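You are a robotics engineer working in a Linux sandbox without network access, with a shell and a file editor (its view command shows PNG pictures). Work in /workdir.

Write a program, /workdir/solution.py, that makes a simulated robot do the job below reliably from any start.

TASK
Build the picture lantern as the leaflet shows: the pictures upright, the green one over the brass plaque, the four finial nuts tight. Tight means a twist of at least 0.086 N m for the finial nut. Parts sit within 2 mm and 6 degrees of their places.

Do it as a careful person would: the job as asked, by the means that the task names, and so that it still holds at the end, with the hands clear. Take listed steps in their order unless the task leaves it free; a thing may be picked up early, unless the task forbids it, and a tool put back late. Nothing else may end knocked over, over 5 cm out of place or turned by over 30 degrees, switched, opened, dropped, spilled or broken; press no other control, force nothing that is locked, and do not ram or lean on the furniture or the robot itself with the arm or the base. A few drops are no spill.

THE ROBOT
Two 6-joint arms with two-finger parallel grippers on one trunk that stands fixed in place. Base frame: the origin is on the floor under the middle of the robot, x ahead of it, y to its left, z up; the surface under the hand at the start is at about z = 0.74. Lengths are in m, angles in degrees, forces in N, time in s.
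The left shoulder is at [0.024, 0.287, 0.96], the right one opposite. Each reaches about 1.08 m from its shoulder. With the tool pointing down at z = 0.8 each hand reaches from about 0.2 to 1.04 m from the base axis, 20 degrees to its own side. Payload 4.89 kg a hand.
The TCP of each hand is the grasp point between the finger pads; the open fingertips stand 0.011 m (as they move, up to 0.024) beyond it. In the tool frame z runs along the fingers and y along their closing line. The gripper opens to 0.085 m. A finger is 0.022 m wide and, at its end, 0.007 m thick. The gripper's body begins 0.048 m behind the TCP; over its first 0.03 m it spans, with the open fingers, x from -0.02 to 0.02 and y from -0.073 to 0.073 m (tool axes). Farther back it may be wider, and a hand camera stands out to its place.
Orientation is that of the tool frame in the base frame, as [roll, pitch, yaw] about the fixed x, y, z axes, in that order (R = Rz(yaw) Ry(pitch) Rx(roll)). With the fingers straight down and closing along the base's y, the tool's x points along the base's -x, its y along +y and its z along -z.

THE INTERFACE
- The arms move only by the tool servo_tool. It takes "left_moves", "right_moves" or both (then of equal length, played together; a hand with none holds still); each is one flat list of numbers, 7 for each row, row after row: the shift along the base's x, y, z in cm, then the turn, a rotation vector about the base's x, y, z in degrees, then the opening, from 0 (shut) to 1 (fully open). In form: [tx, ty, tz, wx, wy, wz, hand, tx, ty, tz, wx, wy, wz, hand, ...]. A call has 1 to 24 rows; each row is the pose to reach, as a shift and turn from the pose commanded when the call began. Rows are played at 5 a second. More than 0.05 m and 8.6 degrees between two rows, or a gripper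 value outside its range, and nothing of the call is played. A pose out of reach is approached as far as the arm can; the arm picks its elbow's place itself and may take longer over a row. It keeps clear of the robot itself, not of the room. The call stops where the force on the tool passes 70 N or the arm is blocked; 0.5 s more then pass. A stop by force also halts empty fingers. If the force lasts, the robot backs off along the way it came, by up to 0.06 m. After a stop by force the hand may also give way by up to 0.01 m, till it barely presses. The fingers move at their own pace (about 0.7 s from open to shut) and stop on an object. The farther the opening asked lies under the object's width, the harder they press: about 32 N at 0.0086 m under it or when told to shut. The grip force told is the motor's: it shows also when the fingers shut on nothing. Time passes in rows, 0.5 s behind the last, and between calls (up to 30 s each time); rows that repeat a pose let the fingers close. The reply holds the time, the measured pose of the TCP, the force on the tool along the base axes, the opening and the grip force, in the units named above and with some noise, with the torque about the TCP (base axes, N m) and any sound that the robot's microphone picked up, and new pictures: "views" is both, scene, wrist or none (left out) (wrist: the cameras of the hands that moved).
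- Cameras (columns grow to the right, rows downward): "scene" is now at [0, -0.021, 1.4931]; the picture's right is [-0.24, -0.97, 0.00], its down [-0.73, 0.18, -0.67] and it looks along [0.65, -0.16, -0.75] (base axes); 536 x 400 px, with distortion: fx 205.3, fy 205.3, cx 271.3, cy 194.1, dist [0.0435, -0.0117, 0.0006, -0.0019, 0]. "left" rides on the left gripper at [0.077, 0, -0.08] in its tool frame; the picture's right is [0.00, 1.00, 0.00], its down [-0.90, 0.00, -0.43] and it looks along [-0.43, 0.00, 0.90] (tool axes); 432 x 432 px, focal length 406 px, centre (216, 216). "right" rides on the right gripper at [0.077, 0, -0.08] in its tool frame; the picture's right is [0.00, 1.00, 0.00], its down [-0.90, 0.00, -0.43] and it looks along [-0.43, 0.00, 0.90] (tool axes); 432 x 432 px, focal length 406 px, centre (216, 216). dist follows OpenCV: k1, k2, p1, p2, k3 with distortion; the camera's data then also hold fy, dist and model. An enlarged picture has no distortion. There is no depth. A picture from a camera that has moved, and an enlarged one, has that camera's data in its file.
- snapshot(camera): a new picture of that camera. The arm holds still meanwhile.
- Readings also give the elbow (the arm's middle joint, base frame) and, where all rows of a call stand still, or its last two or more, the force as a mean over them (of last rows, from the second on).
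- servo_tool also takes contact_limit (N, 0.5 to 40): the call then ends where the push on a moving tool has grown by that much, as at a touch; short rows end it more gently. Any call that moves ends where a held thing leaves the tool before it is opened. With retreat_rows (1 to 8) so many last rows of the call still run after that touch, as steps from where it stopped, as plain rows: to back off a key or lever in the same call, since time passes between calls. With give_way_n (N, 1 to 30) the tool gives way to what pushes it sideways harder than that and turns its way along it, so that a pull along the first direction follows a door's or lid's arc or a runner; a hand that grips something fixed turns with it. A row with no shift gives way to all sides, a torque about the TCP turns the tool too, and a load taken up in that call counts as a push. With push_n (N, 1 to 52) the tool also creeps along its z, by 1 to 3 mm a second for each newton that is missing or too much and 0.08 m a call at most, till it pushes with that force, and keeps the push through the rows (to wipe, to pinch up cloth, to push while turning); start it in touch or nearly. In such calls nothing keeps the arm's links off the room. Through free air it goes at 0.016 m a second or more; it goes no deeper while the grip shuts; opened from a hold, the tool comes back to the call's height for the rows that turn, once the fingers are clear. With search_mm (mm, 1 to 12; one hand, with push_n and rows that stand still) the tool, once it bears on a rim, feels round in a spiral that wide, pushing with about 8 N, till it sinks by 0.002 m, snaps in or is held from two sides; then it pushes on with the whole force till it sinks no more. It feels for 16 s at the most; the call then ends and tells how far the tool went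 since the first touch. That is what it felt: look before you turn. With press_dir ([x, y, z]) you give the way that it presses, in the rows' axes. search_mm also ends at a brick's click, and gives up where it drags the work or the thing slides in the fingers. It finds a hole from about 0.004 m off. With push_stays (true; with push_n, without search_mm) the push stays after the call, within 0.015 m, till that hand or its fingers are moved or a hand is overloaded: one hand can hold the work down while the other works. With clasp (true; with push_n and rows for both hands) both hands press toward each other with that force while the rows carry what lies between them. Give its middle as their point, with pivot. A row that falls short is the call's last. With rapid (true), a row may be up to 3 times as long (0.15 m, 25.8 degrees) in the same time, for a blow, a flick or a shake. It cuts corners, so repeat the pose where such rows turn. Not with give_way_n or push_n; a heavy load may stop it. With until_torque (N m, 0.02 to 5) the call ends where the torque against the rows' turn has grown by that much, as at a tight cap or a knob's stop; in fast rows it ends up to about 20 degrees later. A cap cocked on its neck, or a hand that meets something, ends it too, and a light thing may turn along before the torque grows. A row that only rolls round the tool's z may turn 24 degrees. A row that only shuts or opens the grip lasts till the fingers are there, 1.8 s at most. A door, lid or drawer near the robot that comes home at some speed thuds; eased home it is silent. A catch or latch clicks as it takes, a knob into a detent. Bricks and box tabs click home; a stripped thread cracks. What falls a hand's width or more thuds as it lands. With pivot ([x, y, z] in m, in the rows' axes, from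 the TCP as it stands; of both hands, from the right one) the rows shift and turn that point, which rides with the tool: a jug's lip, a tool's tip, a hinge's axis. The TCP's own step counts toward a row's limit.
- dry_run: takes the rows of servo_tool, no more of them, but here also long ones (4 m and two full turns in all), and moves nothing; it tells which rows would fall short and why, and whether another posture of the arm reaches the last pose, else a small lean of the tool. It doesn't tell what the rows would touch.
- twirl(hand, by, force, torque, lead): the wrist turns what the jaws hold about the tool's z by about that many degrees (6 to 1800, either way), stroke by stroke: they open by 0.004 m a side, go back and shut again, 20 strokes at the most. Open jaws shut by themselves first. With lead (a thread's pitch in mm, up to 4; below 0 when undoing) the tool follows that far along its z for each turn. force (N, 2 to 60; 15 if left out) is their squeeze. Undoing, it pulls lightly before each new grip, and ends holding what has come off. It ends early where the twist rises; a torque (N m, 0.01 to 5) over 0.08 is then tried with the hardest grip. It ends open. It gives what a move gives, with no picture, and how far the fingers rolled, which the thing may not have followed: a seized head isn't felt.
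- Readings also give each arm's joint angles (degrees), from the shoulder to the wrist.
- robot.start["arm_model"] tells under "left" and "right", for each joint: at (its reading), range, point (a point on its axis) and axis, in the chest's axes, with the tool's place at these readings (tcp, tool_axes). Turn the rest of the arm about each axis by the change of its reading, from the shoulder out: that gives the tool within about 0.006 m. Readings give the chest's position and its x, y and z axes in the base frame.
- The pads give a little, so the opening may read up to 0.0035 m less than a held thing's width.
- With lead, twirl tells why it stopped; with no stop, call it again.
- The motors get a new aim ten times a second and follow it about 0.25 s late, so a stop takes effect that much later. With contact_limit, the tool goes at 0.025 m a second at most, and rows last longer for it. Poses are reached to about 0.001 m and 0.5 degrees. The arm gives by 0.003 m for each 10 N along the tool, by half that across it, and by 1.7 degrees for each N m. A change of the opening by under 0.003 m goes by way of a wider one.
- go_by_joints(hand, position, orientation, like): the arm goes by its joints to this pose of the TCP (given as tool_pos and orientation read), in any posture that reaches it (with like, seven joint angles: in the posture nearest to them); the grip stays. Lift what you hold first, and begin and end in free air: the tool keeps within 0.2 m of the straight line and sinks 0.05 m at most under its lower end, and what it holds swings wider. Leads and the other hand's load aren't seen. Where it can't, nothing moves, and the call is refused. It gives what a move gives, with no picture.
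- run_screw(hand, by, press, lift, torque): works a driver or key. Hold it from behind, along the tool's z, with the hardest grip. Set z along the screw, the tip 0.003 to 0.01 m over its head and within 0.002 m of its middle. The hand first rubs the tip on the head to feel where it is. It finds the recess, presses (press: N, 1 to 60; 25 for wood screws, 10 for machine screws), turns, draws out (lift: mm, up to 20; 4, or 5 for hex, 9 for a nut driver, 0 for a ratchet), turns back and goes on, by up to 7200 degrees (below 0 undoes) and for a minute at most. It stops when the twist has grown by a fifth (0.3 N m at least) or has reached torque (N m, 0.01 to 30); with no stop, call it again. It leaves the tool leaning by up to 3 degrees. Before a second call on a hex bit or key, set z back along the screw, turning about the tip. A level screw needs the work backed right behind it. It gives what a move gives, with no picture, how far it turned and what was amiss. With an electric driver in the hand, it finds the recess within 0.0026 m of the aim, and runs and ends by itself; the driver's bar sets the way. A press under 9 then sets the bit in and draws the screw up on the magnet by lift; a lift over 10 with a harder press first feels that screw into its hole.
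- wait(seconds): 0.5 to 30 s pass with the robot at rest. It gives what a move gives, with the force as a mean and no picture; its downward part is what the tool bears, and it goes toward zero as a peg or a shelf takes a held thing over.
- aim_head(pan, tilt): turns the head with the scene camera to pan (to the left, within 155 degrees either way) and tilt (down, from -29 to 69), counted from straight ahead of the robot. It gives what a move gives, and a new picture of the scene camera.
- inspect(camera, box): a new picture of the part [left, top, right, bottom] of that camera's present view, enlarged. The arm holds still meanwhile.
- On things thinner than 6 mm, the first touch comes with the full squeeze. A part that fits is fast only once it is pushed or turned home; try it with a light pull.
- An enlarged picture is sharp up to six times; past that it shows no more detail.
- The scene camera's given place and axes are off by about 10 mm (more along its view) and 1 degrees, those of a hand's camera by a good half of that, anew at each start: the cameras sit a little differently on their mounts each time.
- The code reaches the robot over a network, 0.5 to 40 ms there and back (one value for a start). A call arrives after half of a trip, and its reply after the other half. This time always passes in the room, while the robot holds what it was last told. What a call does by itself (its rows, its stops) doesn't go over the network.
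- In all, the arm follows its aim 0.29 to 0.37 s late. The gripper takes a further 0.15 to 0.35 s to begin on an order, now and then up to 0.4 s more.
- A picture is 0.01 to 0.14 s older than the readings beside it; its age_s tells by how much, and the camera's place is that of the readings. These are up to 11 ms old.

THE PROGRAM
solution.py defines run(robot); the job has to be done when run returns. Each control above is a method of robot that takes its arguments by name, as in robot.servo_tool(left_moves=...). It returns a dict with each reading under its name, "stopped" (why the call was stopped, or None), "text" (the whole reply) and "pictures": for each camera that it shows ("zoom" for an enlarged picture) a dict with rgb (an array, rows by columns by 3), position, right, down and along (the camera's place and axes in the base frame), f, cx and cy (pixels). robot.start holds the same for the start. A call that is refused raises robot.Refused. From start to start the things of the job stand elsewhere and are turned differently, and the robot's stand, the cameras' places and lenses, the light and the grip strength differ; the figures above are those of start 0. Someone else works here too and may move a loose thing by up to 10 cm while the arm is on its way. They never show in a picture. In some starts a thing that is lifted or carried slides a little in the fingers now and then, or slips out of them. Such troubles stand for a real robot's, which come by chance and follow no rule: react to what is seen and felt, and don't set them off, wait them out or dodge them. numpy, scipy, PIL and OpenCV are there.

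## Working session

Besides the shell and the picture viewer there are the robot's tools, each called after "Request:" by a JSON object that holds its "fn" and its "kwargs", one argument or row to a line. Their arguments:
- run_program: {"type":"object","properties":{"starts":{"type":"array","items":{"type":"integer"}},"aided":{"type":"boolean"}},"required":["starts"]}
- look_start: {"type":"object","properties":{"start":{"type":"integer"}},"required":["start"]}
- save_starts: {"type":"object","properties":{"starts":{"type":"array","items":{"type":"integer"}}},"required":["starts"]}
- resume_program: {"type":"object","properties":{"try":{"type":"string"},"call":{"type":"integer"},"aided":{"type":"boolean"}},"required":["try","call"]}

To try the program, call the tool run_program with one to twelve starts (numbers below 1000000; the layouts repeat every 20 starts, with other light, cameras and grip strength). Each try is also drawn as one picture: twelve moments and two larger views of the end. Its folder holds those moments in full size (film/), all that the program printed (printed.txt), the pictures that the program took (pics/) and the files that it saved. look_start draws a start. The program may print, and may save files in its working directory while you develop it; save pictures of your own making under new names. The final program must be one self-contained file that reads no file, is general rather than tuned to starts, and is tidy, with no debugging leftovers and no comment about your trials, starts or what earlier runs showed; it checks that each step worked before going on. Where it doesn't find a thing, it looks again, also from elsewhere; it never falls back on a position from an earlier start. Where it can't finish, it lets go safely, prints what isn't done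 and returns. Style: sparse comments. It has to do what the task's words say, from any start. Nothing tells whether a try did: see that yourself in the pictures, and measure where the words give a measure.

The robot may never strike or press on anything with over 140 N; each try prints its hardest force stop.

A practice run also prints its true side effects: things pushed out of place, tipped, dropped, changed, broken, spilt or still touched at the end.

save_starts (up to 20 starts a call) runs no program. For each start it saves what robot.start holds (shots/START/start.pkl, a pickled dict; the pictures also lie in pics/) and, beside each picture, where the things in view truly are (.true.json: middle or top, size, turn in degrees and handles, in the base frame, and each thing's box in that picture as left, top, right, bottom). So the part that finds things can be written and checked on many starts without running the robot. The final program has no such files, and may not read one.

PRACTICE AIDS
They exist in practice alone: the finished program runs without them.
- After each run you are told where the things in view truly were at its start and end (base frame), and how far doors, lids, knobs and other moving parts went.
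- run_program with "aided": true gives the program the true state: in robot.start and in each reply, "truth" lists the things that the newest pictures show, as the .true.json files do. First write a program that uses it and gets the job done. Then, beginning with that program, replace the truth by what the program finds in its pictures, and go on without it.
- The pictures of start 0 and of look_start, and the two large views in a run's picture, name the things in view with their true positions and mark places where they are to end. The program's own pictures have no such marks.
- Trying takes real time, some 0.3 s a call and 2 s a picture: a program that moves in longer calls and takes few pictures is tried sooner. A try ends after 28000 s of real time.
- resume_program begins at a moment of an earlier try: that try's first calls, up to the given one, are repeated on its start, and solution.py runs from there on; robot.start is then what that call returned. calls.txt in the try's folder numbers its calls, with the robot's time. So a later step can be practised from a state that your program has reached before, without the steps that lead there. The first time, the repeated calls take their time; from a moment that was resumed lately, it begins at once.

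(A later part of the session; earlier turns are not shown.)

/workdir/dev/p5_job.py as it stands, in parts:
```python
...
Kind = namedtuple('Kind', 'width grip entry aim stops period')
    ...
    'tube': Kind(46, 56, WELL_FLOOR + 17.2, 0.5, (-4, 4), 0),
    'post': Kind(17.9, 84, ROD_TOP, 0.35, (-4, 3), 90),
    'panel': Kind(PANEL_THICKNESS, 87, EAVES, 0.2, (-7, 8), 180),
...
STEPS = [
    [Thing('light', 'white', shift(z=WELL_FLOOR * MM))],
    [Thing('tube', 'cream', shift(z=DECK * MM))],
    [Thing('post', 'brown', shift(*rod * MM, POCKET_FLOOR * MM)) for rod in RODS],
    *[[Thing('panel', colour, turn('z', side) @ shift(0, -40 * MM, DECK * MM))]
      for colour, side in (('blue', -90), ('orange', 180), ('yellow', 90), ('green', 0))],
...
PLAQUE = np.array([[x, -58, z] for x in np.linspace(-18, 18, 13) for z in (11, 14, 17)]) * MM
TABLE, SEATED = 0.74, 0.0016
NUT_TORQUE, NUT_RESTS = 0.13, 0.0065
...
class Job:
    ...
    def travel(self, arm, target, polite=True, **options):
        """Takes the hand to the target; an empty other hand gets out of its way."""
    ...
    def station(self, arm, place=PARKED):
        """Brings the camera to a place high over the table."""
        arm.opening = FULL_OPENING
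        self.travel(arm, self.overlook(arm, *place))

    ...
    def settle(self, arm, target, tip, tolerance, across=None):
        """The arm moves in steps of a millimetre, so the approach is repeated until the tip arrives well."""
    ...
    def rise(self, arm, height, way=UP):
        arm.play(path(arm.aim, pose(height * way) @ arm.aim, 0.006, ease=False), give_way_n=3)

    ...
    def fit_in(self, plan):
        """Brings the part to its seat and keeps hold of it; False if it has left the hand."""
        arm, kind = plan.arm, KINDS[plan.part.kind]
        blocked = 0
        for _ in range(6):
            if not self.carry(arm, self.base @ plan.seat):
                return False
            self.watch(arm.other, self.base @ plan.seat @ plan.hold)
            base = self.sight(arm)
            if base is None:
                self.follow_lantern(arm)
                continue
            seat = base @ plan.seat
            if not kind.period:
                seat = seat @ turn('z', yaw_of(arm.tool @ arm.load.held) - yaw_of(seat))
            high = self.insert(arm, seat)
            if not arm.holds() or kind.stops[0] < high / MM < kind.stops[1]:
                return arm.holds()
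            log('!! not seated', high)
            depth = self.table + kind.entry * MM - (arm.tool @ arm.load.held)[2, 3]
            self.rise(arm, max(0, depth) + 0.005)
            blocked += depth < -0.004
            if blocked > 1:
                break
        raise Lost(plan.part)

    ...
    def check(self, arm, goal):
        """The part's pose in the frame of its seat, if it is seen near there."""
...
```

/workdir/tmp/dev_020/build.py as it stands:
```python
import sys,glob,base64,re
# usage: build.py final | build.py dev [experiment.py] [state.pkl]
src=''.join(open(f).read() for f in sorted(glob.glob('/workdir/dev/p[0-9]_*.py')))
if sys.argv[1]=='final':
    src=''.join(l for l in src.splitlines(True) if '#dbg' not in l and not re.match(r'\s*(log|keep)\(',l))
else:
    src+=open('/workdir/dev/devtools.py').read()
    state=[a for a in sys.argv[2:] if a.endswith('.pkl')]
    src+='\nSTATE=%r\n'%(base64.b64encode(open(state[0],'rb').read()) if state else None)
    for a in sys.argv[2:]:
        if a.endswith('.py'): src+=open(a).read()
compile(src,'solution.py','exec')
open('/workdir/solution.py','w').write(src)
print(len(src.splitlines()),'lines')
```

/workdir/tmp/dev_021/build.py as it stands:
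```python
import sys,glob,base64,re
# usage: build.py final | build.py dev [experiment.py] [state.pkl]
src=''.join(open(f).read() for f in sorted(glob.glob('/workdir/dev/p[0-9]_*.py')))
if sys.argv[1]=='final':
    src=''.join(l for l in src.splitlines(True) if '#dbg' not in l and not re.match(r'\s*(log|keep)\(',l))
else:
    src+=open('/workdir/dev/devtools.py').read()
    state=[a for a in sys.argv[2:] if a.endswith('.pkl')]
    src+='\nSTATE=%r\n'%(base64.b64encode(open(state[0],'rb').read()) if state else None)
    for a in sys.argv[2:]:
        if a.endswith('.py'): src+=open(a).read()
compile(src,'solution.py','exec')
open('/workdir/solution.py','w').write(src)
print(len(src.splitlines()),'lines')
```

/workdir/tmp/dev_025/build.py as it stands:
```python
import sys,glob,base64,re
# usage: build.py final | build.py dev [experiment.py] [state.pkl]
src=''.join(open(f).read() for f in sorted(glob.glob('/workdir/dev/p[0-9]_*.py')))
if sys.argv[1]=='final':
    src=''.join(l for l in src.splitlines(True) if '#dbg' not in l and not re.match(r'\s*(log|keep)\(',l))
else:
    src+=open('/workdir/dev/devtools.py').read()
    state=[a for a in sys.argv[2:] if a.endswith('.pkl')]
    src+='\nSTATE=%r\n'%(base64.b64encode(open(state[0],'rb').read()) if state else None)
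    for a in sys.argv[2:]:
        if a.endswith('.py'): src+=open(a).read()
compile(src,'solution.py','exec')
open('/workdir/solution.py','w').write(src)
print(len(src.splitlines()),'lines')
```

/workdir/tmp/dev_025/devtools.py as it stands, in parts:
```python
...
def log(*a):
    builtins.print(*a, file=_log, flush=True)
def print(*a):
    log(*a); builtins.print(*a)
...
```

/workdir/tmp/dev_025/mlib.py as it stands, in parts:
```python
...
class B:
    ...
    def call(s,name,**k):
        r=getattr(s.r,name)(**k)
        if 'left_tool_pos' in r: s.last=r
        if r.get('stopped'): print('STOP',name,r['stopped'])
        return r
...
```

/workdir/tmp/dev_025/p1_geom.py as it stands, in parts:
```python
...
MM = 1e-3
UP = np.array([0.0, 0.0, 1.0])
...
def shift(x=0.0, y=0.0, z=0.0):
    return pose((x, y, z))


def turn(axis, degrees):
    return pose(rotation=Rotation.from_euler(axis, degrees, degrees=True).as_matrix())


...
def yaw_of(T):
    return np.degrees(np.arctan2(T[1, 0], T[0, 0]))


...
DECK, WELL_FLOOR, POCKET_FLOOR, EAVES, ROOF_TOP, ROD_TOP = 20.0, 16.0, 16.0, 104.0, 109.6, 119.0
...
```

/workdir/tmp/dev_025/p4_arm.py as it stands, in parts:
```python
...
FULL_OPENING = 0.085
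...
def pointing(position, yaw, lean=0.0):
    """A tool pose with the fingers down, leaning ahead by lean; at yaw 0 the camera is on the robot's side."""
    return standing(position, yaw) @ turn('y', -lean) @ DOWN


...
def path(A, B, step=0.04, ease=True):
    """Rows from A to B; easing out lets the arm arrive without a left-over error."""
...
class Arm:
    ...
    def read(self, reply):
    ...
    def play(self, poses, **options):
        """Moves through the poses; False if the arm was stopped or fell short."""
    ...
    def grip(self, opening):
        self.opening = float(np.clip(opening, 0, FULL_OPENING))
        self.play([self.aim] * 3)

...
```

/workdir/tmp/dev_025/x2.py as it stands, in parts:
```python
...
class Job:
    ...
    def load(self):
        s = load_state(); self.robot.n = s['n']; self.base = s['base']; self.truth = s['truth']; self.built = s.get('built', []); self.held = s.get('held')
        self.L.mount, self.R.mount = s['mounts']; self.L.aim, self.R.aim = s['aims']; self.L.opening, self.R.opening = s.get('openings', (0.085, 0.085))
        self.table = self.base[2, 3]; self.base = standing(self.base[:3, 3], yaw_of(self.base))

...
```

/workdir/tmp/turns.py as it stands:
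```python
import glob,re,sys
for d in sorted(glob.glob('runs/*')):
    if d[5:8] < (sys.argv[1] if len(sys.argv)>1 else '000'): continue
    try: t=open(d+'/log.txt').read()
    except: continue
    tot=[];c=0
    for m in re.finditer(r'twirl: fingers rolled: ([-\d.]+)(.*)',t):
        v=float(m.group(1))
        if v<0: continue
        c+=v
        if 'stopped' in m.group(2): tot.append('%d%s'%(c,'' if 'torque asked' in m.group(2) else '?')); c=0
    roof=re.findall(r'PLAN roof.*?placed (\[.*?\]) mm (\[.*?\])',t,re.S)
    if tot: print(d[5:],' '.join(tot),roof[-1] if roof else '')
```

Request:
{"fn": "run_program", "kwargs": {
  "starts": [144,145,146,147,148,149,150,151],
  "aided": true
}}

```text
start 144: the program ran to its end; ended at 1441 s after 433 calls; force stops 0; side effects: none; picture: runs/026_start144/film.png
truly, at the start (base frame, m): lantern base middle [0.731, 0.134, 0.799], turned -33.0 degrees; battery tea light middle [0.565, 0.182, 0.758], turned -35.0 degrees; diffuser tube middle [0.628, -0.009, 0.77], turned 56.0 degrees; corner post middle [0.792, -0.103, 0.792], turned -88.0 degrees; corner post middle [0.794, -0.148, 0.792], turned -88.0 degrees; corner post middle [0.796, -0.193, 0.792], turned -88.0 degrees; corner post middle [0.797, -0.238, 0.792], turned -88.0 degrees; spring panel middle [0.699, 0.324, 0.786], turned -27.0 degrees; summer panel middle [0.746, 0.416, 0.786], turned -27.0 degrees; autumn panel middle [0.675, 0.278, 0.786], turned -27.0 degrees; winter panel middle [0.724, 0.372, 0.786], turned -27.0 degrees; lantern roof middle [0.565, -0.252, 0.76], turned 169.0 degrees; finial nut middle [0.624, 0.207, 0.752], turned -118.0 degrees; finial nut middle [0.574, 0.093, 0.752], turned -17.0 degrees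; finial nut middle [0.554, 0.437, 0.752], turned -121.0 degrees; finial nut middle [0.764, 0.519, 0.752], turned -44.0 degrees
truly, at the end (base frame, m): lantern base middle [0.728, 0.138, 0.799], turned -41.0 degrees; battery tea light middle [0.728, 0.138, 0.774], turned -82.0 degrees; corner post middle [0.725, 0.194, 0.8], turned 48.0 degrees; corner post middle [0.732, 0.082, 0.8], turned -131.0 degrees; corner post middle [0.672, 0.134, 0.8], turned -41.0 degrees; corner post middle [0.785, 0.142, 0.8], turned 49.0 degrees; spring panel middle [0.702, 0.108, 0.801], turned -41.0 degrees; summer panel middle [0.758, 0.112, 0.801], turned 49.0 degrees; autumn panel middle [0.754, 0.168, 0.801], turned -41.0 degrees; winter panel middle [0.699, 0.164, 0.801], turned 49.0 degrees; lantern roof middle [0.729, 0.139, 0.864], turned 139.0 degrees; finial nut middle [0.732, 0.082, 0.862], turned -171.0 degrees; finial nut middle [0.672, 0.134, 0.862], turned -71.0 degrees; finial nut middle [0.725, 0.195, 0.862], turned 172.0 degrees; finial nut middle [0.785, 0.142, 0.862], turned -108.0 degrees

start 145: the program ran to its end; ended at 1388 s after 416 calls; force stops 0; side effects: none; picture: runs/026_start145/film.png
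truly, at the start (base frame, m): lantern base middle [0.74, -0.042, 0.799], turned -85.0 degrees; battery tea light middle [0.695, 0.071, 0.758], turned 163.0 degrees; diffuser tube middle [0.56, -0.026, 0.77], turned -73.0 degrees; corner post middle [0.776, -0.221, 0.792], turned -66.0 degrees; corner post middle [0.794, -0.262, 0.792], turned -66.0 degrees; corner post middle [0.812, -0.303, 0.792], turned -66.0 degrees; corner post middle [0.831, -0.344, 0.792], turned -66.0 degrees; spring panel middle [0.824, 0.14, 0.786], turned -11.0 degrees; summer panel middle [0.844, 0.242, 0.786], turned -11.0 degrees; autumn panel middle [0.814, 0.089, 0.786], turned -11.0 degrees; winter panel middle [0.834, 0.194, 0.786], turned -11.0 degrees; lantern roof middle [0.486, -0.184, 0.76], turned -13.0 degrees; finial nut middle [0.735, 0.29, 0.752], turned -140.0 degrees; finial nut middle [0.827, -0.138, 0.752], turned 168.0 degrees; finial nut middle [0.681, 0.2, 0.752], turned -96.0 degrees; finial nut middle [0.485, 0.055, 0.752], turned 153.0 degrees
truly, at the end (base frame, m): lantern base middle [0.74, -0.039, 0.799], turned -88.0 degrees; corner post middle [0.703, -0.081, 0.8], turned -89.0 degrees; corner post middle [0.7, -0.001, 0.8], turned 2.0 degrees; corner post middle [0.783, -0.078, 0.8], turned 3.0 degrees; spring panel middle [0.702, -0.041, 0.801], turned -88.0 degrees; summer panel middle [0.743, -0.08, 0.801], turned 2.0 degrees; winter panel middle [0.74, 0.0, 0.801], turned 2.0 degrees; lantern roof middle [0.741, -0.039, 0.864], turned 2.0 degrees; finial nut middle [0.779, 0.002, 0.862], turned -160.0 degrees; finial nut middle [0.782, -0.078, 0.862], turned 150.0 degrees; finial nut middle [0.703, -0.081, 0.862], turned -124.0 degrees; finial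 nut middle [0.699, -0.001, 0.862], turned 136.0 degrees

start 146: the program ran to its end; ended at 1448 s after 453 calls; force stops 0; side effects: none; picture: runs/026_start146/film.png
truly, at the start (base frame, m): lantern base middle [0.717, -0.027, 0.799], turned -96.0 degrees; battery tea light middle [0.621, 0.077, 0.758], turned -152.0 degrees; diffuser tube middle [0.597, -0.049, 0.77], turned 11.0 degrees; corner post middle [0.811, -0.251, 0.792], turned -63.0 degrees; corner post middle [0.831, -0.291, 0.792], turned -63.0 degrees; corner post middle [0.852, -0.331, 0.792], turned -63.0 degrees; corner post middle [0.872, -0.372, 0.792], turned -63.0 degrees; spring panel middle [0.711, 0.202, 0.786], turned -8.0 degrees; summer panel middle [0.726, 0.305, 0.786], turned -8.0 degrees; autumn panel middle [0.703, 0.15, 0.786], turned -8.0 degrees; winter panel middle [0.719, 0.256, 0.786], turned -8.0 degrees; lantern roof middle [0.567, -0.178, 0.76], turned 178.0 degrees; finial nut middle [0.468, 0.085, 0.752], turned -162.0 degrees; finial nut middle [0.635, 0.204, 0.752], turned -129.0 degrees; finial nut middle [0.763, 0.404, 0.752], turned 76.0 degrees; finial nut middle [0.815, 0.236, 0.752], turned 48.0 degrees
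truly, at the end (base frame, m): lantern base middle [0.716, -0.025, 0.799], turned -98.0 degrees; corner post middle [0.751, -0.07, 0.8], turned -8.0 degrees; corner post middle [0.683, 0.021, 0.8], turned -8.0 degrees; corner post middle [0.672, -0.059, 0.8], turned -99.0 degrees; spring panel middle [0.678, -0.02, 0.801], turned 82.0 degrees; summer panel middle [0.711, -0.065, 0.801], turned -8.0 degrees; winter panel middle [0.723, 0.014, 0.801], turned -8.0 degrees; lantern roof middle [0.717, -0.024, 0.864], turned 172.0 degrees; finial nut middle [0.762, 0.009, 0.862], turned 171.0 degrees; finial nut middle [0.683, 0.021, 0.862], turned -150.0 degrees; finial nut middle [0.672, -0.059, 0.862], turned 40.0 degrees; finial nut middle [0.751, -0.07, 0.862], turned 22.0 degrees

start 147: the program ran to its end; ended at 1485 s after 430 calls; force stops 0; side effects: none; picture: runs/026_start147/film.png
truly, at the start (base frame, m): lantern base middle [0.611, 0.1, 0.799], turned -82.0 degrees; battery tea light middle [0.555, 0.346, 0.758], turned 131.0 degrees; diffuser tube middle [0.501, 0.23, 0.77], turned -12.0 degrees; corner post middle [0.784, -0.095, 0.792], turned -91.0 degrees; corner post middle [0.784, -0.14, 0.792], turned -91.0 degrees; corner post middle [0.783, -0.185, 0.792], turned -91.0 degrees; corner post middle [0.782, -0.23, 0.792], turned -91.0 degrees; spring panel middle [0.662, 0.349, 0.786], turned 0.0 degrees; summer panel middle [0.661, 0.453, 0.786], turned 0.0 degrees; autumn panel middle [0.662, 0.297, 0.786], turned 0.0 degrees; winter panel middle [0.662, 0.404, 0.786], turned 0.0 degrees; lantern roof middle [0.565, -0.1, 0.76], turned -47.0 degrees; finial nut middle [0.727, 0.513, 0.752], turned 33.0 degrees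; finial nut middle [0.602, 0.407, 0.752], turned 173.0 degrees; finial nut middle [0.54, 0.488, 0.752], turned -150.0 degrees; finial nut middle [0.57, 0.258, 0.752], turned -89.0 degrees
truly, at the end (base frame, m): lantern base middle [0.61, 0.101, 0.799], turned -83.0 degrees; diffuser tube middle [0.611, 0.101, 0.79], turned -5.0 degrees; corner post middle [0.656, 0.066, 0.8], turned -173.0 degrees; corner post middle [0.576, 0.056, 0.8], turned -83.0 degrees; corner post middle [0.566, 0.136, 0.8], turned -83.0 degrees; spring panel middle [0.572, 0.097, 0.801], turned -83.0 degrees; summer panel middle [0.616, 0.061, 0.801], turned 7.0 degrees; autumn panel middle [0.652, 0.106, 0.801], turned -83.0 degrees; winter panel middle [0.606, 0.14, 0.801], turned 7.0 degrees; lantern roof middle [0.611, 0.101, 0.864], turned -83.0 degrees; finial nut middle [0.656, 0.067, 0.862], turned 21.0 degrees; finial nut middle [0.646, 0.146, 0.862], turned 153.0 degrees; finial nut middle [0.576, 0.057, 0.862], turned -170.0 degrees; finial nut middle [0.566, 0.136, 0.862], turned -96.0 degrees

start 148: the program ran to its end; ended at 1438 s after 417 calls; force stops 0; side effects: none; picture: runs/026_start148/film.png
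truly, at the start (base frame, m): lantern base middle [0.571, 0.009, 0.799], turned 152.0 degrees; battery tea light middle [0.406, -0.056, 0.758], turned 160.0 degrees; diffuser tube middle [0.569, -0.341, 0.77], turned 46.0 degrees; corner post middle [0.693, -0.167, 0.792], turned -90.0 degrees; corner post middle [0.693, -0.212, 0.792], turned -90.0 degrees; corner post middle [0.693, -0.257, 0.792], turned -90.0 degrees; corner post middle [0.693, -0.302, 0.792], turned -90.0 degrees; spring panel middle [0.578, 0.232, 0.786], turned -4.0 degrees; summer panel middle [0.584, 0.335, 0.786], turned -4.0 degrees; autumn panel middle [0.575, 0.18, 0.786], turned -4.0 degrees; winter panel middle [0.581, 0.286, 0.786], turned -4.0 degrees; lantern roof middle [0.521, -0.18, 0.76], turned -145.0 degrees; finial nut middle [0.709, 0.033, 0.752], turned -93.0 degrees; finial nut middle [0.707, 0.267, 0.752], turned -139.0 degrees; finial nut middle [0.487, 0.281, 0.752], turned 44.0 degrees; panel rack middle [0.58, 0.259, 0.752], turned -94.0 degrees
truly, at the end (base frame, m): lantern base middle [0.57, 0.009, 0.799], turned 151.0 degrees; corner post middle [0.515, -0.007, 0.8], turned 150.0 degrees; corner post middle [0.554, 0.062, 0.8], turned -119.0 degrees; corner post middle [0.585, -0.046, 0.8], turned 151.0 degrees; corner post middle [0.624, 0.023, 0.8], turned -119.0 degrees; spring panel middle [0.589, 0.043, 0.801], turned -29.0 degrees; summer panel middle [0.535, 0.027, 0.801], turned 61.0 degrees; autumn panel middle [0.55, -0.027, 0.801], turned -30.0 degrees; winter panel middle [0.605, -0.011, 0.801], turned 61.0 degrees; lantern roof middle [0.57, 0.008, 0.864], turned 150.0 degrees; finial nut middle [0.554, 0.063, 0.862], turned -117.0 degrees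; finial nut middle [0.515, -0.007, 0.862], turned 169.0 degrees; finial nut middle [0.624, 0.024, 0.862], turned 19.0 degrees; finial nut middle [0.585, -0.046, 0.862], turned 0.0 degrees

start 149: the program ran to its end; ended at 1497 s after 441 calls; force stops 0; side effects: none; picture: runs/026_start149/film.png
truly, at the start (base frame, m): lantern base middle [0.551, 0.02, 0.799], turned -20.0 degrees; battery tea light middle [0.539, -0.278, 0.758], turned 65.0 degrees; diffuser tube middle [0.554, 0.218, 0.77], turned 71.0 degrees; corner post middle [0.704, -0.068, 0.792], turned -95.0 degrees; corner post middle [0.7, -0.112, 0.792], turned -95.0 degrees; corner post middle [0.696, -0.157, 0.792], turned -95.0 degrees; corner post middle [0.692, -0.202, 0.792], turned -95.0 degrees; spring panel middle [0.64, 0.293, 0.786], turned 0.0 degrees; summer panel middle [0.639, 0.397, 0.786], turned 0.0 degrees; autumn panel middle [0.641, 0.241, 0.786], turned 0.0 degrees; winter panel middle [0.64, 0.348, 0.786], turned 0.0 degrees; lantern roof middle [0.588, -0.159, 0.76], turned 96.0 degrees; finial nut middle [0.531, 0.311, 0.752], turned -46.0 degrees; finial nut middle [0.469, 0.394, 0.752], turned -50.0 degrees; finial nut middle [0.639, 0.132, 0.752], turned -125.0 degrees; finial nut middle [0.68, 0.173, 0.752], turned 130.0 degrees
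truly, at the end (base frame, m): lantern base middle [0.549, 0.021, 0.799], turned -21.0 degrees; corner post middle [0.497, -0.001, 0.8], turned 158.0 degrees; corner post middle [0.572, -0.031, 0.8], turned -112.0 degrees; corner post middle [0.527, 0.074, 0.8], turned 159.0 degrees; spring panel middle [0.534, -0.016, 0.801], turned -22.0 degrees; winter panel middle [0.512, 0.035, 0.801], turned 69.0 degrees; lantern roof middle [0.549, 0.022, 0.864], turned 69.0 degrees; finial nut middle [0.497, -0.001, 0.862], turned -73.0 degrees; finial nut middle [0.601, 0.044, 0.862], turned -89.0 degrees; finial nut middle [0.572, -0.03, 0.862], turned -99.0 degrees; finial nut middle [0.527, 0.073, 0.862], turned 93.0 degrees

start 150: the program ran to its end; ended at 1400 s after 416 calls; force stops 0; side effects: none; picture: runs/026_start150/film.png
truly, at the start (base frame, m): lantern base middle [0.695, -0.007, 0.799], turned -75.0 degrees; battery tea light middle [0.741, -0.319, 0.758], turned -29.0 degrees; diffuser tube middle [0.825, 0.067, 0.77], turned -95.0 degrees; corner post middle [0.819, -0.134, 0.792], turned -71.0 degrees; corner post middle [0.834, -0.176, 0.792], turned -71.0 degrees; corner post middle [0.849, -0.218, 0.792], turned -71.0 degrees; corner post middle [0.864, -0.261, 0.792], turned -71.0 degrees; spring panel middle [0.715, 0.245, 0.786], turned -10.0 degrees; summer panel middle [0.734, 0.347, 0.786], turned -10.0 degrees; autumn panel middle [0.706, 0.193, 0.786], turned -10.0 degrees; winter panel middle [0.725, 0.298, 0.786], turned -10.0 degrees; lantern roof middle [0.555, -0.19, 0.76], turned 26.0 degrees; finial nut middle [0.735, 0.104, 0.752], turned -135.0 degrees; finial nut middle [0.797, 0.123, 0.752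], turned -80.0 degrees; finial nut middle [0.545, 0.221, 0.752], turned 79.0 degrees; finial nut middle [0.619, 0.203, 0.752], turned 52.0 degrees
truly, at the end (base frame, m): lantern base middle [0.695, -0.007, 0.799], turned -78.0 degrees; corner post middle [0.665, -0.054, 0.8], turned -78.0 degrees; corner post middle [0.649, 0.024, 0.8], turned 12.0 degrees; corner post middle [0.744, -0.038, 0.8], turned 12.0 degrees; corner post middle [0.727, 0.041, 0.8], turned -78.0 degrees; spring panel middle [0.657, -0.015, 0.801], turned -78.0 degrees; summer panel middle [0.705, -0.046, 0.801], turned 12.0 degrees; autumn panel middle [0.736, 0.001, 0.801], turned -78.0 degrees; winter panel middle [0.688, 0.032, 0.801], turned 12.0 degrees; lantern roof middle [0.696, -0.007, 0.864], turned 12.0 degrees; finial nut middle [0.665, -0.054, 0.862], turned -88.0 degrees; finial nut middle [0.649, 0.024, 0.862], turned -92.0 degrees; finial nut middle [0.743, -0.038, 0.862], turned 69.0 degrees; finial nut middle [0.727, 0.041, 0.862], turned 46.0 degrees

start 151: the program ran to its end; ended at 1453 s after 434 calls; force stops 0; side effects: none; picture: runs/026_start151/film.png
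truly, at the start (base frame, m): lantern base middle [0.616, 0.004, 0.799], turned -139.0 degrees; battery tea light middle [0.598, -0.125, 0.758], turned -86.0 degrees; diffuser tube middle [0.674, -0.143, 0.77], turned 49.0 degrees; corner post middle [0.605, -0.253, 0.792], turned -80.0 degrees; corner post middle [0.613, -0.297, 0.792], turned -80.0 degrees; corner post middle [0.621, -0.342, 0.792], turned -80.0 degrees; corner post middle [0.629, -0.386, 0.792], turned -80.0 degrees; spring panel middle [0.623, 0.181, 0.786], turned 8.0 degrees; summer panel middle [0.608, 0.284, 0.786], turned 8.0 degrees; autumn panel middle [0.631, 0.129, 0.786], turned 8.0 degrees; winter panel middle [0.616, 0.235, 0.786], turned 8.0 degrees; lantern roof middle [0.463, -0.236, 0.76], turned 38.0 degrees; finial nut middle [0.645, 0.383, 0.752], turned 79.0 degrees; finial nut middle [0.44, 0.027, 0.752], turned 150.0 degrees; finial nut middle [0.501, -0.049, 0.752], turned 69.0 degrees; finial nut middle [0.537, 0.245, 0.752], turned 109.0 degrees
truly, at the end (base frame, m): lantern base middle [0.616, 0.006, 0.799], turned -140.0 degrees; corner post middle [0.611, -0.052, 0.8], turned 40.0 degrees; corner post middle [0.56, 0.01, 0.8], turned -50.0 degrees; corner post middle [0.673, 0.0, 0.8], turned 40.0 degrees; corner post middle [0.622, 0.061, 0.8], turned -50.0 degrees; spring panel middle [0.591, 0.036, 0.801], turned 39.0 degrees; summer panel middle [0.586, -0.021, 0.801], turned -50.0 degrees; autumn panel middle [0.642, -0.026, 0.801], turned 40.0 degrees; lantern roof middle [0.617, 0.005, 0.864], turned 40.0 degrees; finial nut middle [0.56, 0.011, 0.862], turned 99.0 degrees; finial nut middle [0.673, 0.0, 0.862], turned 172.0 degrees; finial nut middle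 [0.622, 0.062, 0.862], turned 95.0 degrees; finial nut middle [0.611, -0.051, 0.862], turned 125.0 degrees
```

```bash
cd /workdir; cat > tmp/sum.py <<'E'
import glob,re,sys,pickle
import numpy as np
for d in sorted(glob.glob('runs/%s*'%sys.argv[1])):
    t=open(d+'/log.txt').read()
    print('==',d[5:])
    for l in t.splitlines():
        if l.startswith('!!') or l.startswith(('SIDE','DRAG')) or 'RELAY' in l: print('  ',l[:170])
    P=[(np.array(m.group(1).split(),float),np.array(m.group(2).split(),float),float(m.group(3))) for m in re.finditer(r'placed \[(.*?)\] mm \[(.*?)\] deg ([\d.]+)',t)]
    sp=[float(m.group(1)) for m in re.finditer(r'spot .*deg ([\d.]+)',t)]
    hs=[float(m.group(1)) for m in re.finditer(r'held change .*deg ([\d.]+)',t)]
    print('   checks',len(P),'max mm %.2f'%max(np.linalg.norm(p[0]) for p in P),'max deg %.1f'%max(np.abs(p[1]).max() for p in P),'min score',min(p[2] for p in P),'spot',sorted(sp)[:3],'held',sorted(hs)[:2],'wiggles',t.count('wiggled'))
    y=[]
    for k in ['ready']+['built%d'%i for i in range(1,16)]:
        try: B=pickle.load(open(d+'/state_%s.pkl'%k,'rb'))['base']
        except: continue
        y.append((B[0,3]*1000,B[1,3]*1000,np.degrees(np.arctan2(B[1,0],B[0,0]))))
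    y=np.array(y); print('   dyaw',' '.join('%.1f'%v for v in (np.diff(y[:,2])+180)%360-180),'| moved %.1f'%np.linalg.norm(y[-1,:2]-y[0,:2]))
E
python3 tmp/sum.py 026; python3 tmp/turns.py 026
```

```text
== 026_start144
   checks 15 max mm 0.86 max deg 1.4 min score 0.67 spot [0.5, 0.55, 0.55] held [0.73, 0.75] wiggles 4
   dyaw -0.1 0.1 0.0 -0.2 0.1 0.0 -0.1 -0.0 -0.0 0.0 0.1 -2.0 -3.3 -1.3 -1.4 | moved 4.7
== 026_start145
   checks 15 max mm 0.81 max deg 2.0 min score 0.65 spot [0.55, 0.55, 0.6] held [0.69, 0.72] wiggles 7
   dyaw 0.1 -0.0 0.5 -0.0 -0.1 0.0 0.0 -0.1 0.0 0.0 -0.1 -0.2 -0.2 -2.1 -0.5 | moved 2.8
== 026_start146
   !! sits badly
   checks 18 max mm 2.51 max deg 1.7 min score 0.7 spot [0.56, 0.59, 0.61] held [0.71, 0.72] wiggles 8
   dyaw 0.0 0.2 0.3 -0.5 -0.3 -0.1 0.1 -0.0 -0.0 0.1 -0.1 -0.6 0.2 -0.4 -0.3 | moved 3.2
== 026_start147
   !! LOST tube call 75
   checks 15 max mm 0.72 max deg 2.0 min score 0.68 spot [0.01, 0.5, 0.54] held [0.67, 0.71] wiggles 6
   dyaw 0.0 0.0 0.4 0.0 -0.3 0.3 -0.1 0.0 0.0 0.0 -0.1 0.0 0.3 -1.2 -0.3 | moved 1.6
== 026_start148
   checks 17 max mm 3.24 max deg 1.0 min score 0.7 spot [0.57, 0.6, 0.6] held [0.71, 0.75] wiggles 4
   dyaw 0.0 -0.0 0.0 0.2 0.0 -0.3 0.0 0.1 -0.1 -0.0 -0.0 -0.8 -0.2 0.1 -0.6 | moved 1.5
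== 026_start149
   !! LOST nut call 335
   checks 15 max mm 1.21 max deg 1.0 min score 0.68 spot [0.0, 0.51, 0.55] held [0.7, 0.72] wiggles 5
   dyaw 0.1 -0.1 0.1 0.0 -0.1 -0.2 -0.1 0.0 -0.0 -0.0 0.0 0.0 -1.1 0.2 -0.4 | moved 1.6
== 026_start150
   !! not seated 0.0030799717723495323
   checks 15 max mm 0.73 max deg 2.1 min score 0.68 spot [0.49, 0.49, 0.57] held [0.69, 0.69] wiggles 6
   dyaw 0.1 0.1 0.4 -0.5 -0.2 -0.1 0.1 -0.0 0.1 -0.1 -0.0 -1.0 0.0 -0.9 -1.1 | moved 0.8
== 026_start151
   !! LOST roof call 281
   checks 15 max mm 0.74 max deg 1.2 min score 0.74 spot [0.05, 0.59, 0.6] held [0.71, 0.72] wiggles 5
   dyaw 0.0 -0.0 0.0 0.1 -0.2 -0.0 -0.1 0.0 0.0 -0.0 0.0 -0.2 -1.1 0.4 -0.6 | moved 1.8
026_start144 2158 2148 2159 2183 ('[ 0.1   0.64 -0.09]', '[-0.02  0.06 -0.09]')
026_start145 2168 2182 2182 2161 ('[-0.    0.37 -0.17]', '[-0.04  0.12 -0.04]')
026_start146 2174 2164 2152 2174 ('[-0.29  0.41 -0.33]', '[-0.15  0.01  0.49]')
026_start147 2179 2169 2179 2161 ('[-0.15  0.39 -0.03]', '[0.   0.14 0.21]')
026_start148 2163 2153 2153 2180 ('[-0.19  0.03  0.35]', '[-0.03  0.02 -0.4 ]')
026_start149 2177 2177 2162 2187 ('[ 0.29  0.16 -1.16]', '[0.02 0.2  0.14]')
026_start150 2171 2161 2171 2171 ('[0.58 0.23 0.37]', '[ 0.02  0.05 -0.25]')
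026_start151 2147 2147 2160 2147 ('[-0.4   0.38 -0.49]', '[-0.22 -0.14  0.04]')
```

```bash
cd /workdir; grep -B32 -A22 'sits badly' runs/026_start146/log.txt | cut -c1-190 | grep -v 'base by'; echo; echo ==== 148;  grep -B14 -A10 -E 'placed.*(3\.[0-9]|2\.[0-9]).*mm' runs/026_start148/log.txt | cut -c1-190 | head -50; echo === 150; grep -B10 -A12 'not seated' runs/026_start150/log.txt | cut -c1-190| grep -v 'base by'
```

```text
   held change [ 0.32 -0.02  0.06] mm [-0.17 -0.13  0.26] deg 0.79 390
   settle [0.23] miss [-0.223  0.063  0.026] angle 0.18
   [87] servo_tool: stopped in row 14 (right hand): touch
   touch [ 0.32 -0.32 -0.28] mm [-0.18 -0.01 -0.  ] deg [-1.1 -1.4  0.9]
   placed [ 0.06  0.14 -0.31] mm [ 0.09 -0.02  1.06] deg 0.88 363
== saved built2 at call 92 time 175.3
PLAN post  right cost 0.38 headings -63 -6 lean 0 call 92 175.3
   spot post [-0.15 -0.46 -0.01] mm [-0.1  -0.04 -0.69] deg 0.81 422
   settle [0.76, 0.69, 0.69, 0.54] miss [-0.365 -0.397  0.316] angle 0.14
   spot post [ 0.07 -0.2  -0.11] mm [-0.07 -0.04  0.03] deg 0.8 448
   gripped 0.0182 [ 0.05 -0.24  0.08] [ 0.33  0.46 -0.41] mm [-0.13 -0.04 -0.02] deg
   held change [-0.16 -0.15  0.14] mm [ 0.15 -0.41 -0.36] deg 0.79 406
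   settle [0.3] miss [ 0.218 -0.202 -0.218] angle 0.27
   [111] servo_tool: stopped in row 12 (right hand): touch
   touch [-0.68 -0.2   2.37] mm [-0.18  0.17  0.12] deg [-0.2 -0.1  0.4]
   wiggled [-0.04 -0.29  2.27] mm [-0.28  0.07  0.12] deg [0.8 0.8 0.7]
   placed [ 0.15 -0.5   2.05] mm [-0.66 -0.04 -1.51] deg 0.79 430
   placed [-0.07 -0.59  2.2 ] mm [-0.7   0.01 -0.04] deg 0.79 475
   face right -46.00418890929422 15 + 15 -10 0
   face left -62 30 + -15 0 0
   placed [ 0.12 -0.4   2.47] mm [-0.47 -0.3   0.28] deg 0.77 479
!! sits badly
== saved built2 at call 124 time 231.0
PLAN post  right cost 2.07 headings -6 -6 lean 0 call 124 231.0
   make way right
   spot post [-0.59 -0.31 -0.06] mm [-0.49  0.23 -0.08] deg 0.71 535
   settle [0.73, 0.73, 0.73, 0.49] miss [-0.033 -0.489 -0.043] angle 0.08
   spot post [ 0.2   0.35 -0.18] mm [0.33 0.02 0.01] deg 0.76 574
   gripped 0.0181 [-0.05 -0.39 -0.12] [-0.23  0.19 -0.39] mm [ 0.03 -0.06  0.04] deg
   held change [-0.17  1.03  0.29] mm [ 1.66 -0.28 -0.22] deg 0.83 393
   settle [0.53, 0.51, 0.36, 0.14] miss [ 0.099 -0.096 -0.088] angle 0.21
   [148] servo_tool: stopped in row 13 (right hand): touch
   touch [-0.26  0.06  0.13] mm [0.11 0.08 0.03] deg [0.6 0.5 0.7]
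   wiggled [-0.05  0.5   0.13] mm [0.11 0.18 0.03] deg [ 0.  -0.7  0.8]
   placed [ 0.23  0.18 -0.3 ] mm [ 0.02 -0.02 -1.7 ] deg 0.8 423
== saved built3 at call 154 time 286.9
PLAN post  right cost 0.19 headings 26 -6 lean 0 call 154 286.9
   spot post [-0.41 -0.7  -0.14] mm [-0.2   0.07  0.73] deg 0.87 544
   settle [0.32] miss [ 0.281 -0.145 -0.55 ] angle 0.29
   spot post [ 0.32  0.02 -0.27] mm [-0.04 -0.54 -0.04] deg 0.81 649

==== 148
PLAN yellow panel  left cost 3.63 headings -4 63 lean 0 call 246 496.5
   spot yellow panel [-0.58 -0.14 -0.08] mm [-0.46  0.    0.19] deg 0.94 184
   settle [0.08] miss [ 0.037  0.067 -0.353] angle 0.07
   spot yellow panel [-0.35 -0.05  0.  ] mm [-0.05  0.    0.08] deg 0.92 157
   gripped 0.0038 [0.15 0.62 0.23] [-0.03 -0.12  0.15] mm [-0.12 -0.    0.07] deg
   base by left [ 0.28 -0.03  0.41] mm [ 0.09  0.11 -0.23] deg 0.77 967 fine [-0.07 -0.17 -0.1 ] mm [0.01 0.   0.14] deg 0.94 118
   base by right [ 0.09  0.37 -0.16] mm [ 0.03  0.03 -0.38] deg 0.78 918 fine [ 0.12 -0.19  0.02] mm [0.   0.01 0.35] deg 0.83 144
   held change [-0.03  0.52  0.51] mm [-0.13  0.18  0.02] deg 0.92 164
   settle [0.86, 0.67, 0.05] miss [-0.039  0.037 -0.397] angle 0.04
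   [263] servo_tool: stopped in row 13 (left hand): touch
   touch [ 0.14  0.83 -0.03] mm [ 0.07 -0.02 -0.02] deg [-0.1 -0.1  1.4]
   face left 62.40157080350389 15 + 0 -20 0
   base by left [ 0.25  0.24 -0.24] mm [ 0.01 -0.02 -0.17] deg 0.73 1487 fine [ 0.07 -0.06  0.01] mm [0.02 0.01 0.21] deg 0.89 245
   base by right [-0.17  0.22 -0.45] mm [ 0.    0.03 -0.16] deg 0.71 1401 fine [ 0.11 -0.16  0.04] mm [0.   0.01 0.17] deg 0.84 236
   placed [ 0.    0.17 -3.24] mm [ 0.17  0.02 -0.08] deg 0.97 109
   make way right
   base by left [-0.61 -0.04  0.28] mm [ 0.02  0.11 -0.2 ] deg 0.72 1531 fine [ 0.32 -0.1  -0.07] mm [ 0.01 -0.01  0.15] deg 0.85 230
   base by right [-0.2   0.13 -0.52] mm [ 0.02  0.03 -0.17] deg 0.71 1409 fine [ 0.1  -0.22  0.03] mm [0.01 0.01 0.16] deg 0.84 236
   placed [ 0.    0.45 -0.24] mm [-0.   -0.01 -0.1 ] deg 0.99 78
== saved built9 at call 273 time 549.4
PLAN green panel  left cost 3.27 headings -3 -27 lean 0 call 273 549.4
   spot green panel [-0.52 -0.39 -0.08] mm [-0.56  0.    0.05] deg 0.9 184
   settle [0.34] miss [-0.226  0.251 -0.148] angle 0.3
   spot green panel [-0.3   0.03  0.02] mm [ 0.02  0.   -0.02] deg 0.92 157
   gripped 0.0034 [ 0.01  0.09 -0.1 ] [ 0.12  0.23 -0.24] mm [-0.2  -0.2  -0.11] deg
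=== 150
   settle [0.69, 0.41] miss [-0.295 -0.279 -0.403] angle 0.16
   spot post [-0.39  0.14  0.24] mm [ 0.02  0.24 -0.46] deg 0.79 635
   gripped 0.0181 [-0.02 -0.1  -0.05] [-0.38  0.53 -0.2 ] mm [ 0.08 -0.13 -0.05] deg
   held change [-0.72 -0.15  0.41] mm [0.41 0.58 0.14] deg 0.8 475
   settle [0.68, 0.38, 0.41, 0.48, 0.55, 0.63, 0.33] miss [-0.271  0.197 -0.01 ] angle 0.24
   [188] servo_tool: stopped in row 11 (right hand): touch
   touch [ 0.23 -0.06  3.08] mm [ 0.22 -0.07 -0.07] deg [ 0.3 -0.3  0.3]
   wiggled [0.18 0.16 3.08] mm [ 0.22 -0.07 -0.07] deg [-0.2  0.1  0.6]
!! not seated 0.0030799717723495323
   held change [ 0.49 -0.12 -0.1 ] mm [-0.14 -0.62 -0.51] deg 0.76 485
   settle [0.2] miss [-0.129 -0.15  -0.304] angle 0.29
   [198] servo_tool: stopped in row 13 (right hand): touch
   touch [0.26 0.3  0.34] mm [ 0.19 -0.2   0.09] deg [-0.3  0.1  0.3]
   wiggled [-0.04  0.37  0.34] mm [ 0.19 -0.2   0.09] deg [-0.6 -0.3  0.4]
   placed [-0.07  0.08  0.04] mm [-0.02 -0.07  1.07] deg 0.82 453
== saved built6 at call 204 time 395.2
PLAN blue panel  left cost 3.18 headings -10 15 lean 0 call 204 395.2
```

View /workdir/runs/026_start144/film.png

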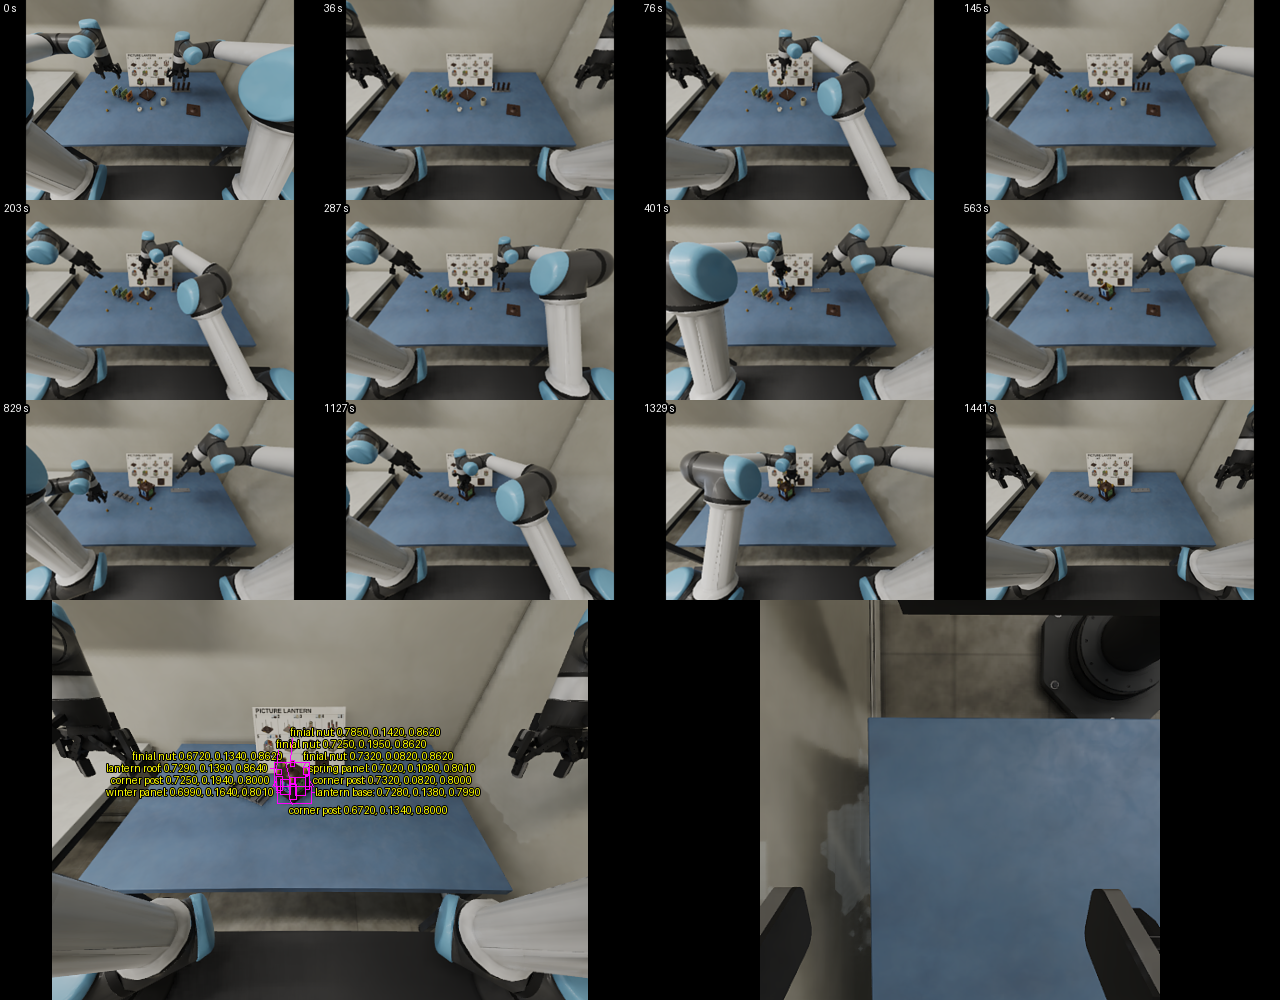

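```bash
cd /workdir; ls runs/026_start144/film; cat runs/026_start144/printed.txt | head; grep -E 'twirl |base by|PLAN nut' runs/026_start144/log.txt | tail -36 | cut -c1-170
```

```text
00_0s.png
01_36s.png
02_76s.png
03_145s.png
04_203s.png
05_287s.png
06_401s.png
07_563s.png
08_829s.png
09_1127s.png
10_1329s.png
11_1441s.png
   base by right [-0.28 -0.19 -0.03] mm [ 0.   -0.04 -0.01] deg 0.76 199 fine [-0.01  0.07 -0.01] mm [-0.   -0.    0.02] deg 0.97 17
   base by left [-0.44 -0.48 -0.07] mm [ 0.03  0.1  -0.28] deg 0.69 1181 fine [ 0.05  0.02 -0.07] mm [-0.   -0.    0.12] deg 0.59 163
   base by right [ 0.04  0.27 -0.12] mm [ 0.   -0.06  0.03] deg 0.77 497 fine [ 0.1  -0.14 -0.03] mm [-0.   -0.    0.05] deg 0.75 137
   base by left [ 0.05 -0.37 -0.15] mm [-0.07  0.01 -0.35] deg 0.72 910 fine [ 0.09 -0.03 -0.04] mm [-0.   -0.    0.22] deg 0.64 173
PLAN nut  left cost 2.73 headings 3 -33 lean 0 call 316 599.8
   base by left [-0.5   0.56  0.06] mm [-0.05  0.05 -0.28] deg 0.77 424 fine [ 0.15 -0.35 -0.02] mm [0.01 0.   0.1 ] deg 0.91 25
   base by right [-0.3  0.7 -0.4] mm [-0.04  0.01 -0.17] deg 0.74 829 fine [ 0.06 -0.34 -0.14] mm [ 0.   -0.    0.15] deg 0.87 155
   twirl 1800 [787.4 144.9 880.4] mm [-179.7    0.5   16.5] deg 0.0265 [-0.08 -0.17 -0.01] [ 0.   -0.01  0.01] 718.6
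   twirl 1800 [788.9 145.6 879.4] mm [-179.5   -0.3   16.1] deg 0.0265 [ 0.61 -0.14  0.05] [-0.01 -0.02 -0.02] 780.7
   twirl 1800 [789.6 144.9 878.9] mm [ 179.6   -0.4 -177.7] deg 0.0265 [-0.06 -0.09  0.04] [-0.01 -0.01  0.01] 815.7
   base by left [1.32 1.43 0.19] mm [-0.22 -0.02 -1.75] deg 0.65 1001 fine [ 0.02 -0.18 -0.1 ] mm [ 0.01  0.   -0.03] deg 0.7 152
   base by right [ 1.26  2.42 -0.46] mm [-0.03  0.05 -1.84] deg 0.72 1047 fine [ 0.12 -0.49 -0.12] mm [ 0.01 -0.01  0.2 ] deg 0.79 182
PLAN nut  left cost 2.76 headings 5 -35 lean 0 call 350 821.6
   base by left [ 0.1   0.17 -0.91] mm [-0.17  0.07 -0.04] deg 0.64 791 fine [ 0.04 -0.12  0.07] mm [ 0.02 -0.02 -0.03] deg 0.89 137
   base by right [-0.07  0.65 -0.26] mm [-0.11  0.01 -0.06] deg 0.74 867 fine [ 0.12 -0.22 -0.08] mm [ 0.   -0.    0.19] deg 0.86 139
   twirl 1800 [725.6 193.  879. ] mm [-179.2    0.6   24.7] deg 0.0264 [-0.01 -0.26  0.09] [ 0.01 -0.01 -0.01] 923.8
   twirl 1800 [726.9 195.3 877.2] mm [-179.5    0.1   24.5] deg 0.0264 [ 0.17  0.   -0.01] [-0.03 -0.02 -0.01] 985.2
   twirl 1800 [726.7 195.5 876. ] mm [ 179.5   -0.2 -171.5] deg 0.0264 [0.16 0.14 0.21] [ 0.03 -0.02 -0.04] 1019.3
   base by left [-3.09  3.21 -0.11] mm [-0.22 -0.04 -3.25] deg 0.68 1096 fine [-0.01 -0.06 -0.08] mm [0.01 0.01 0.04] deg 0.7 153
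   base by right [-3.48  3.84 -0.38] mm [-0.09  0.04 -3.22] deg 0.74 941 fine [ 0.06 -0.26 -0.14] mm [ 0.01 -0.    0.17] deg 0.81 127
PLAN nut  right cost 2.80 headings -6 -39 lean 0 call 377 1025.1
   base by right [-0.17  0.05  0.17] mm [-0.31 -0.04  0.08] deg 0.64 799 fine [-0.03 -0.26 -0.02] mm [ 0.02 -0.   -0.15] deg 0.8 132
   base by left [-0.38 -0.36  0.37] mm [-0.09  0.04 -0.26] deg 0.71 1164 fine [ 0.18 -0.04 -0.03] mm [ 0.   -0.    0.15] deg 0.62 137
   twirl 1800 [676.1 133.8 879.4] mm [-179.6    0.9   61.3] deg 0.0262 [ 0.05  0.09 -0.23] [0.   0.02 0.01] 1126.5
   twirl 1800 [674.5 133.8 877.9] mm [-179.3    0.5   61.3] deg 0.0262 [-0.22 -0.09  0.24] [ 0.01 -0.03 -0.05] 1187.7
   twirl 1800 [673.8 134.3 877.7] mm [ 179.6   -0.8 -174.2] deg 0.0262 [-0.02  0.01 -0.06] [ 0.01  0.02 -0.01] 1223.5
   base by right [-1.58 -2.07 -0.16] mm [-0.22 -0.05 -1.21] deg 0.69 1127 fine [-0.   -0.   -0.04] mm [0.01 0.   0.02] deg 0.77 141
   base by left [-2.12 -2.36  0.39] mm [-0.09  0.04 -1.53] deg 0.69 1315 fine [ 0.19 -0.05 -0.01] mm [ 0.   -0.    0.13] deg 0.56 148
PLAN nut  left cost 2.82 headings -9 -40 lean 0 call 404 1229.3
   base by left [-0.17  1.1  -0.43] mm [ 0.01 -0.03 -0.15] deg 0.72 451 fine [ 0.1  -0.28  0.02] mm [ 0.01  0.   -0.13] deg 0.88 12
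   base by right [-0.58  0.11 -0.18] mm [-0.15  0.   -0.04] deg 0.74 971 fine [ 0.08 -0.06 -0.07] mm [0.   0.   0.08] deg 0.9 104
   twirl 1800 [733.1  82.4 879.5] mm [-179.7    0.4    9.1] deg 0.0263 [0.09 0.14 0.01] [-0.02  0.03  0.01] 1328.7
   twirl 1800 [732.2  81.4 877.4] mm [-179.4   -0.1    8.7] deg 0.0263 [-0.23  0.5   0.05] [ 0.05 -0.01 -0.03] 1390.1
   twirl 1800 [732.1  81.6 876.7] mm [179.7   0.  174. ] deg 0.0263 [-0.07  0.17 -0.11] [0.   0.04 0.04] 1425.8
   base by left [-0.32 -2.51  0.25] mm [-0.16 -0.04 -1.01] deg 0.67 1161 fine [ 0.03  0.07 -0.05] mm [-0.   -0.   -0.08] deg 0.71 137
   base by right [-0.87 -2.26 -0.23] mm [-0.13 -0.01 -0.99] deg 0.75 1103 fine [ 0.08 -0.12 -0.08] mm [0.   0.   0.13] deg 0.81 102
```

```bash
cd /workdir; python3 - <<'E'
p='dev/p5_job.py'; s=open(p).read()
s=s.replace("'post': Kind(17.9, 84, ROD_TOP, 0.35, (-4, 3), 90)","'post': Kind(17.9, 84, ROD_TOP, 0.35, (-4, 1.7), 90)")
s=s.replace("""        blocked = 0
        for _ in range(6):""","""        blocked = 0
        for attempt in range(6):""")
s=s.replace("high / MM < kind.stops[1]:","high / MM < kind.stops[1] + 0.4 * attempt:")
s=s.replace("TABLE, SEATED = 0.74, 0.0016","TABLE, SEATED = 0.74, 0.0015")
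open(p,'w').write(s)
E
cat > dev/e_torque.py <<'E'

def yaws(job, nut):
    job.robot.snapshot(camera='scene'); T = job.robot.truth
    b = [t['yaw'] for t in T if t['name'] == 'lantern base']
    n = [t['yaw'] for t in T if t['name'] == 'finial nut' and np.hypot(*(np.array(t['centre'][:2]) - nut[:2, 3])) < 0.02]
    return b, n
def build(self):
    arm = self.arms[0]
    for k, goal in enumerate(STEPS[-1]):
        arm.opening = FULL_OPENING
        self.station(arm)
        self.check(arm, goal)
        nut = self.base @ goal.T
        self.station(arm); before = yaws(self, nut)
        grasp = pointing(nut[:3, 3] + 0.027 * UP, yaw_of(self.base) % 90 - 45)
        arm.opening = 0.032
        self.travel(arm, shift(z=0.04) @ grasp); self.settle(arm, shift(z=0.04) @ grasp, np.zeros(3), 0.0004)
        arm.play(path(arm.aim, grasp, 0.005, ease=False) + [grasp], contact_limit=6, give_way_n=8)
        zero = []
        for _ in range(10): arm.call('wait', seconds=0.5); zero.append(arm.torque[2])
        arm.grip(0)
        way = 1 if k < 2 else -1
        out = []
        for i in range(14):
            arm.play([arm.aim @ turn('z', way * 1.0)])
            out.append(arm.torque[2] - np.mean(zero))
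        log('NUT', k, 'tighten' if way > 0 else 'loosen', 'zero sd %.3f' % np.std(zero), np.round(out, 3))
        arm.grip(0.032); self.rise(arm, 0.04); self.station(arm)
        log('NUT yaws (base, nut)', before, '->', yaws(self, nut))
Job.build = build
E
grep 'saved built15' runs/026_start147/log.txt; python3 dev/build.py dev dev/e_torque.py runs/026_start147/state_built15.pkl; tail -5 runs/026_start147/calls.txt | cut -c1-150
```

```text
== saved built15 at call 427 time 1475.4
1823 lines
426 1475.4 s inspect
427 1475.5 s inspect
428 1481.2 s servo_tool
429 1485.1 s servo_tool
430 1485.2 s snapshot
```

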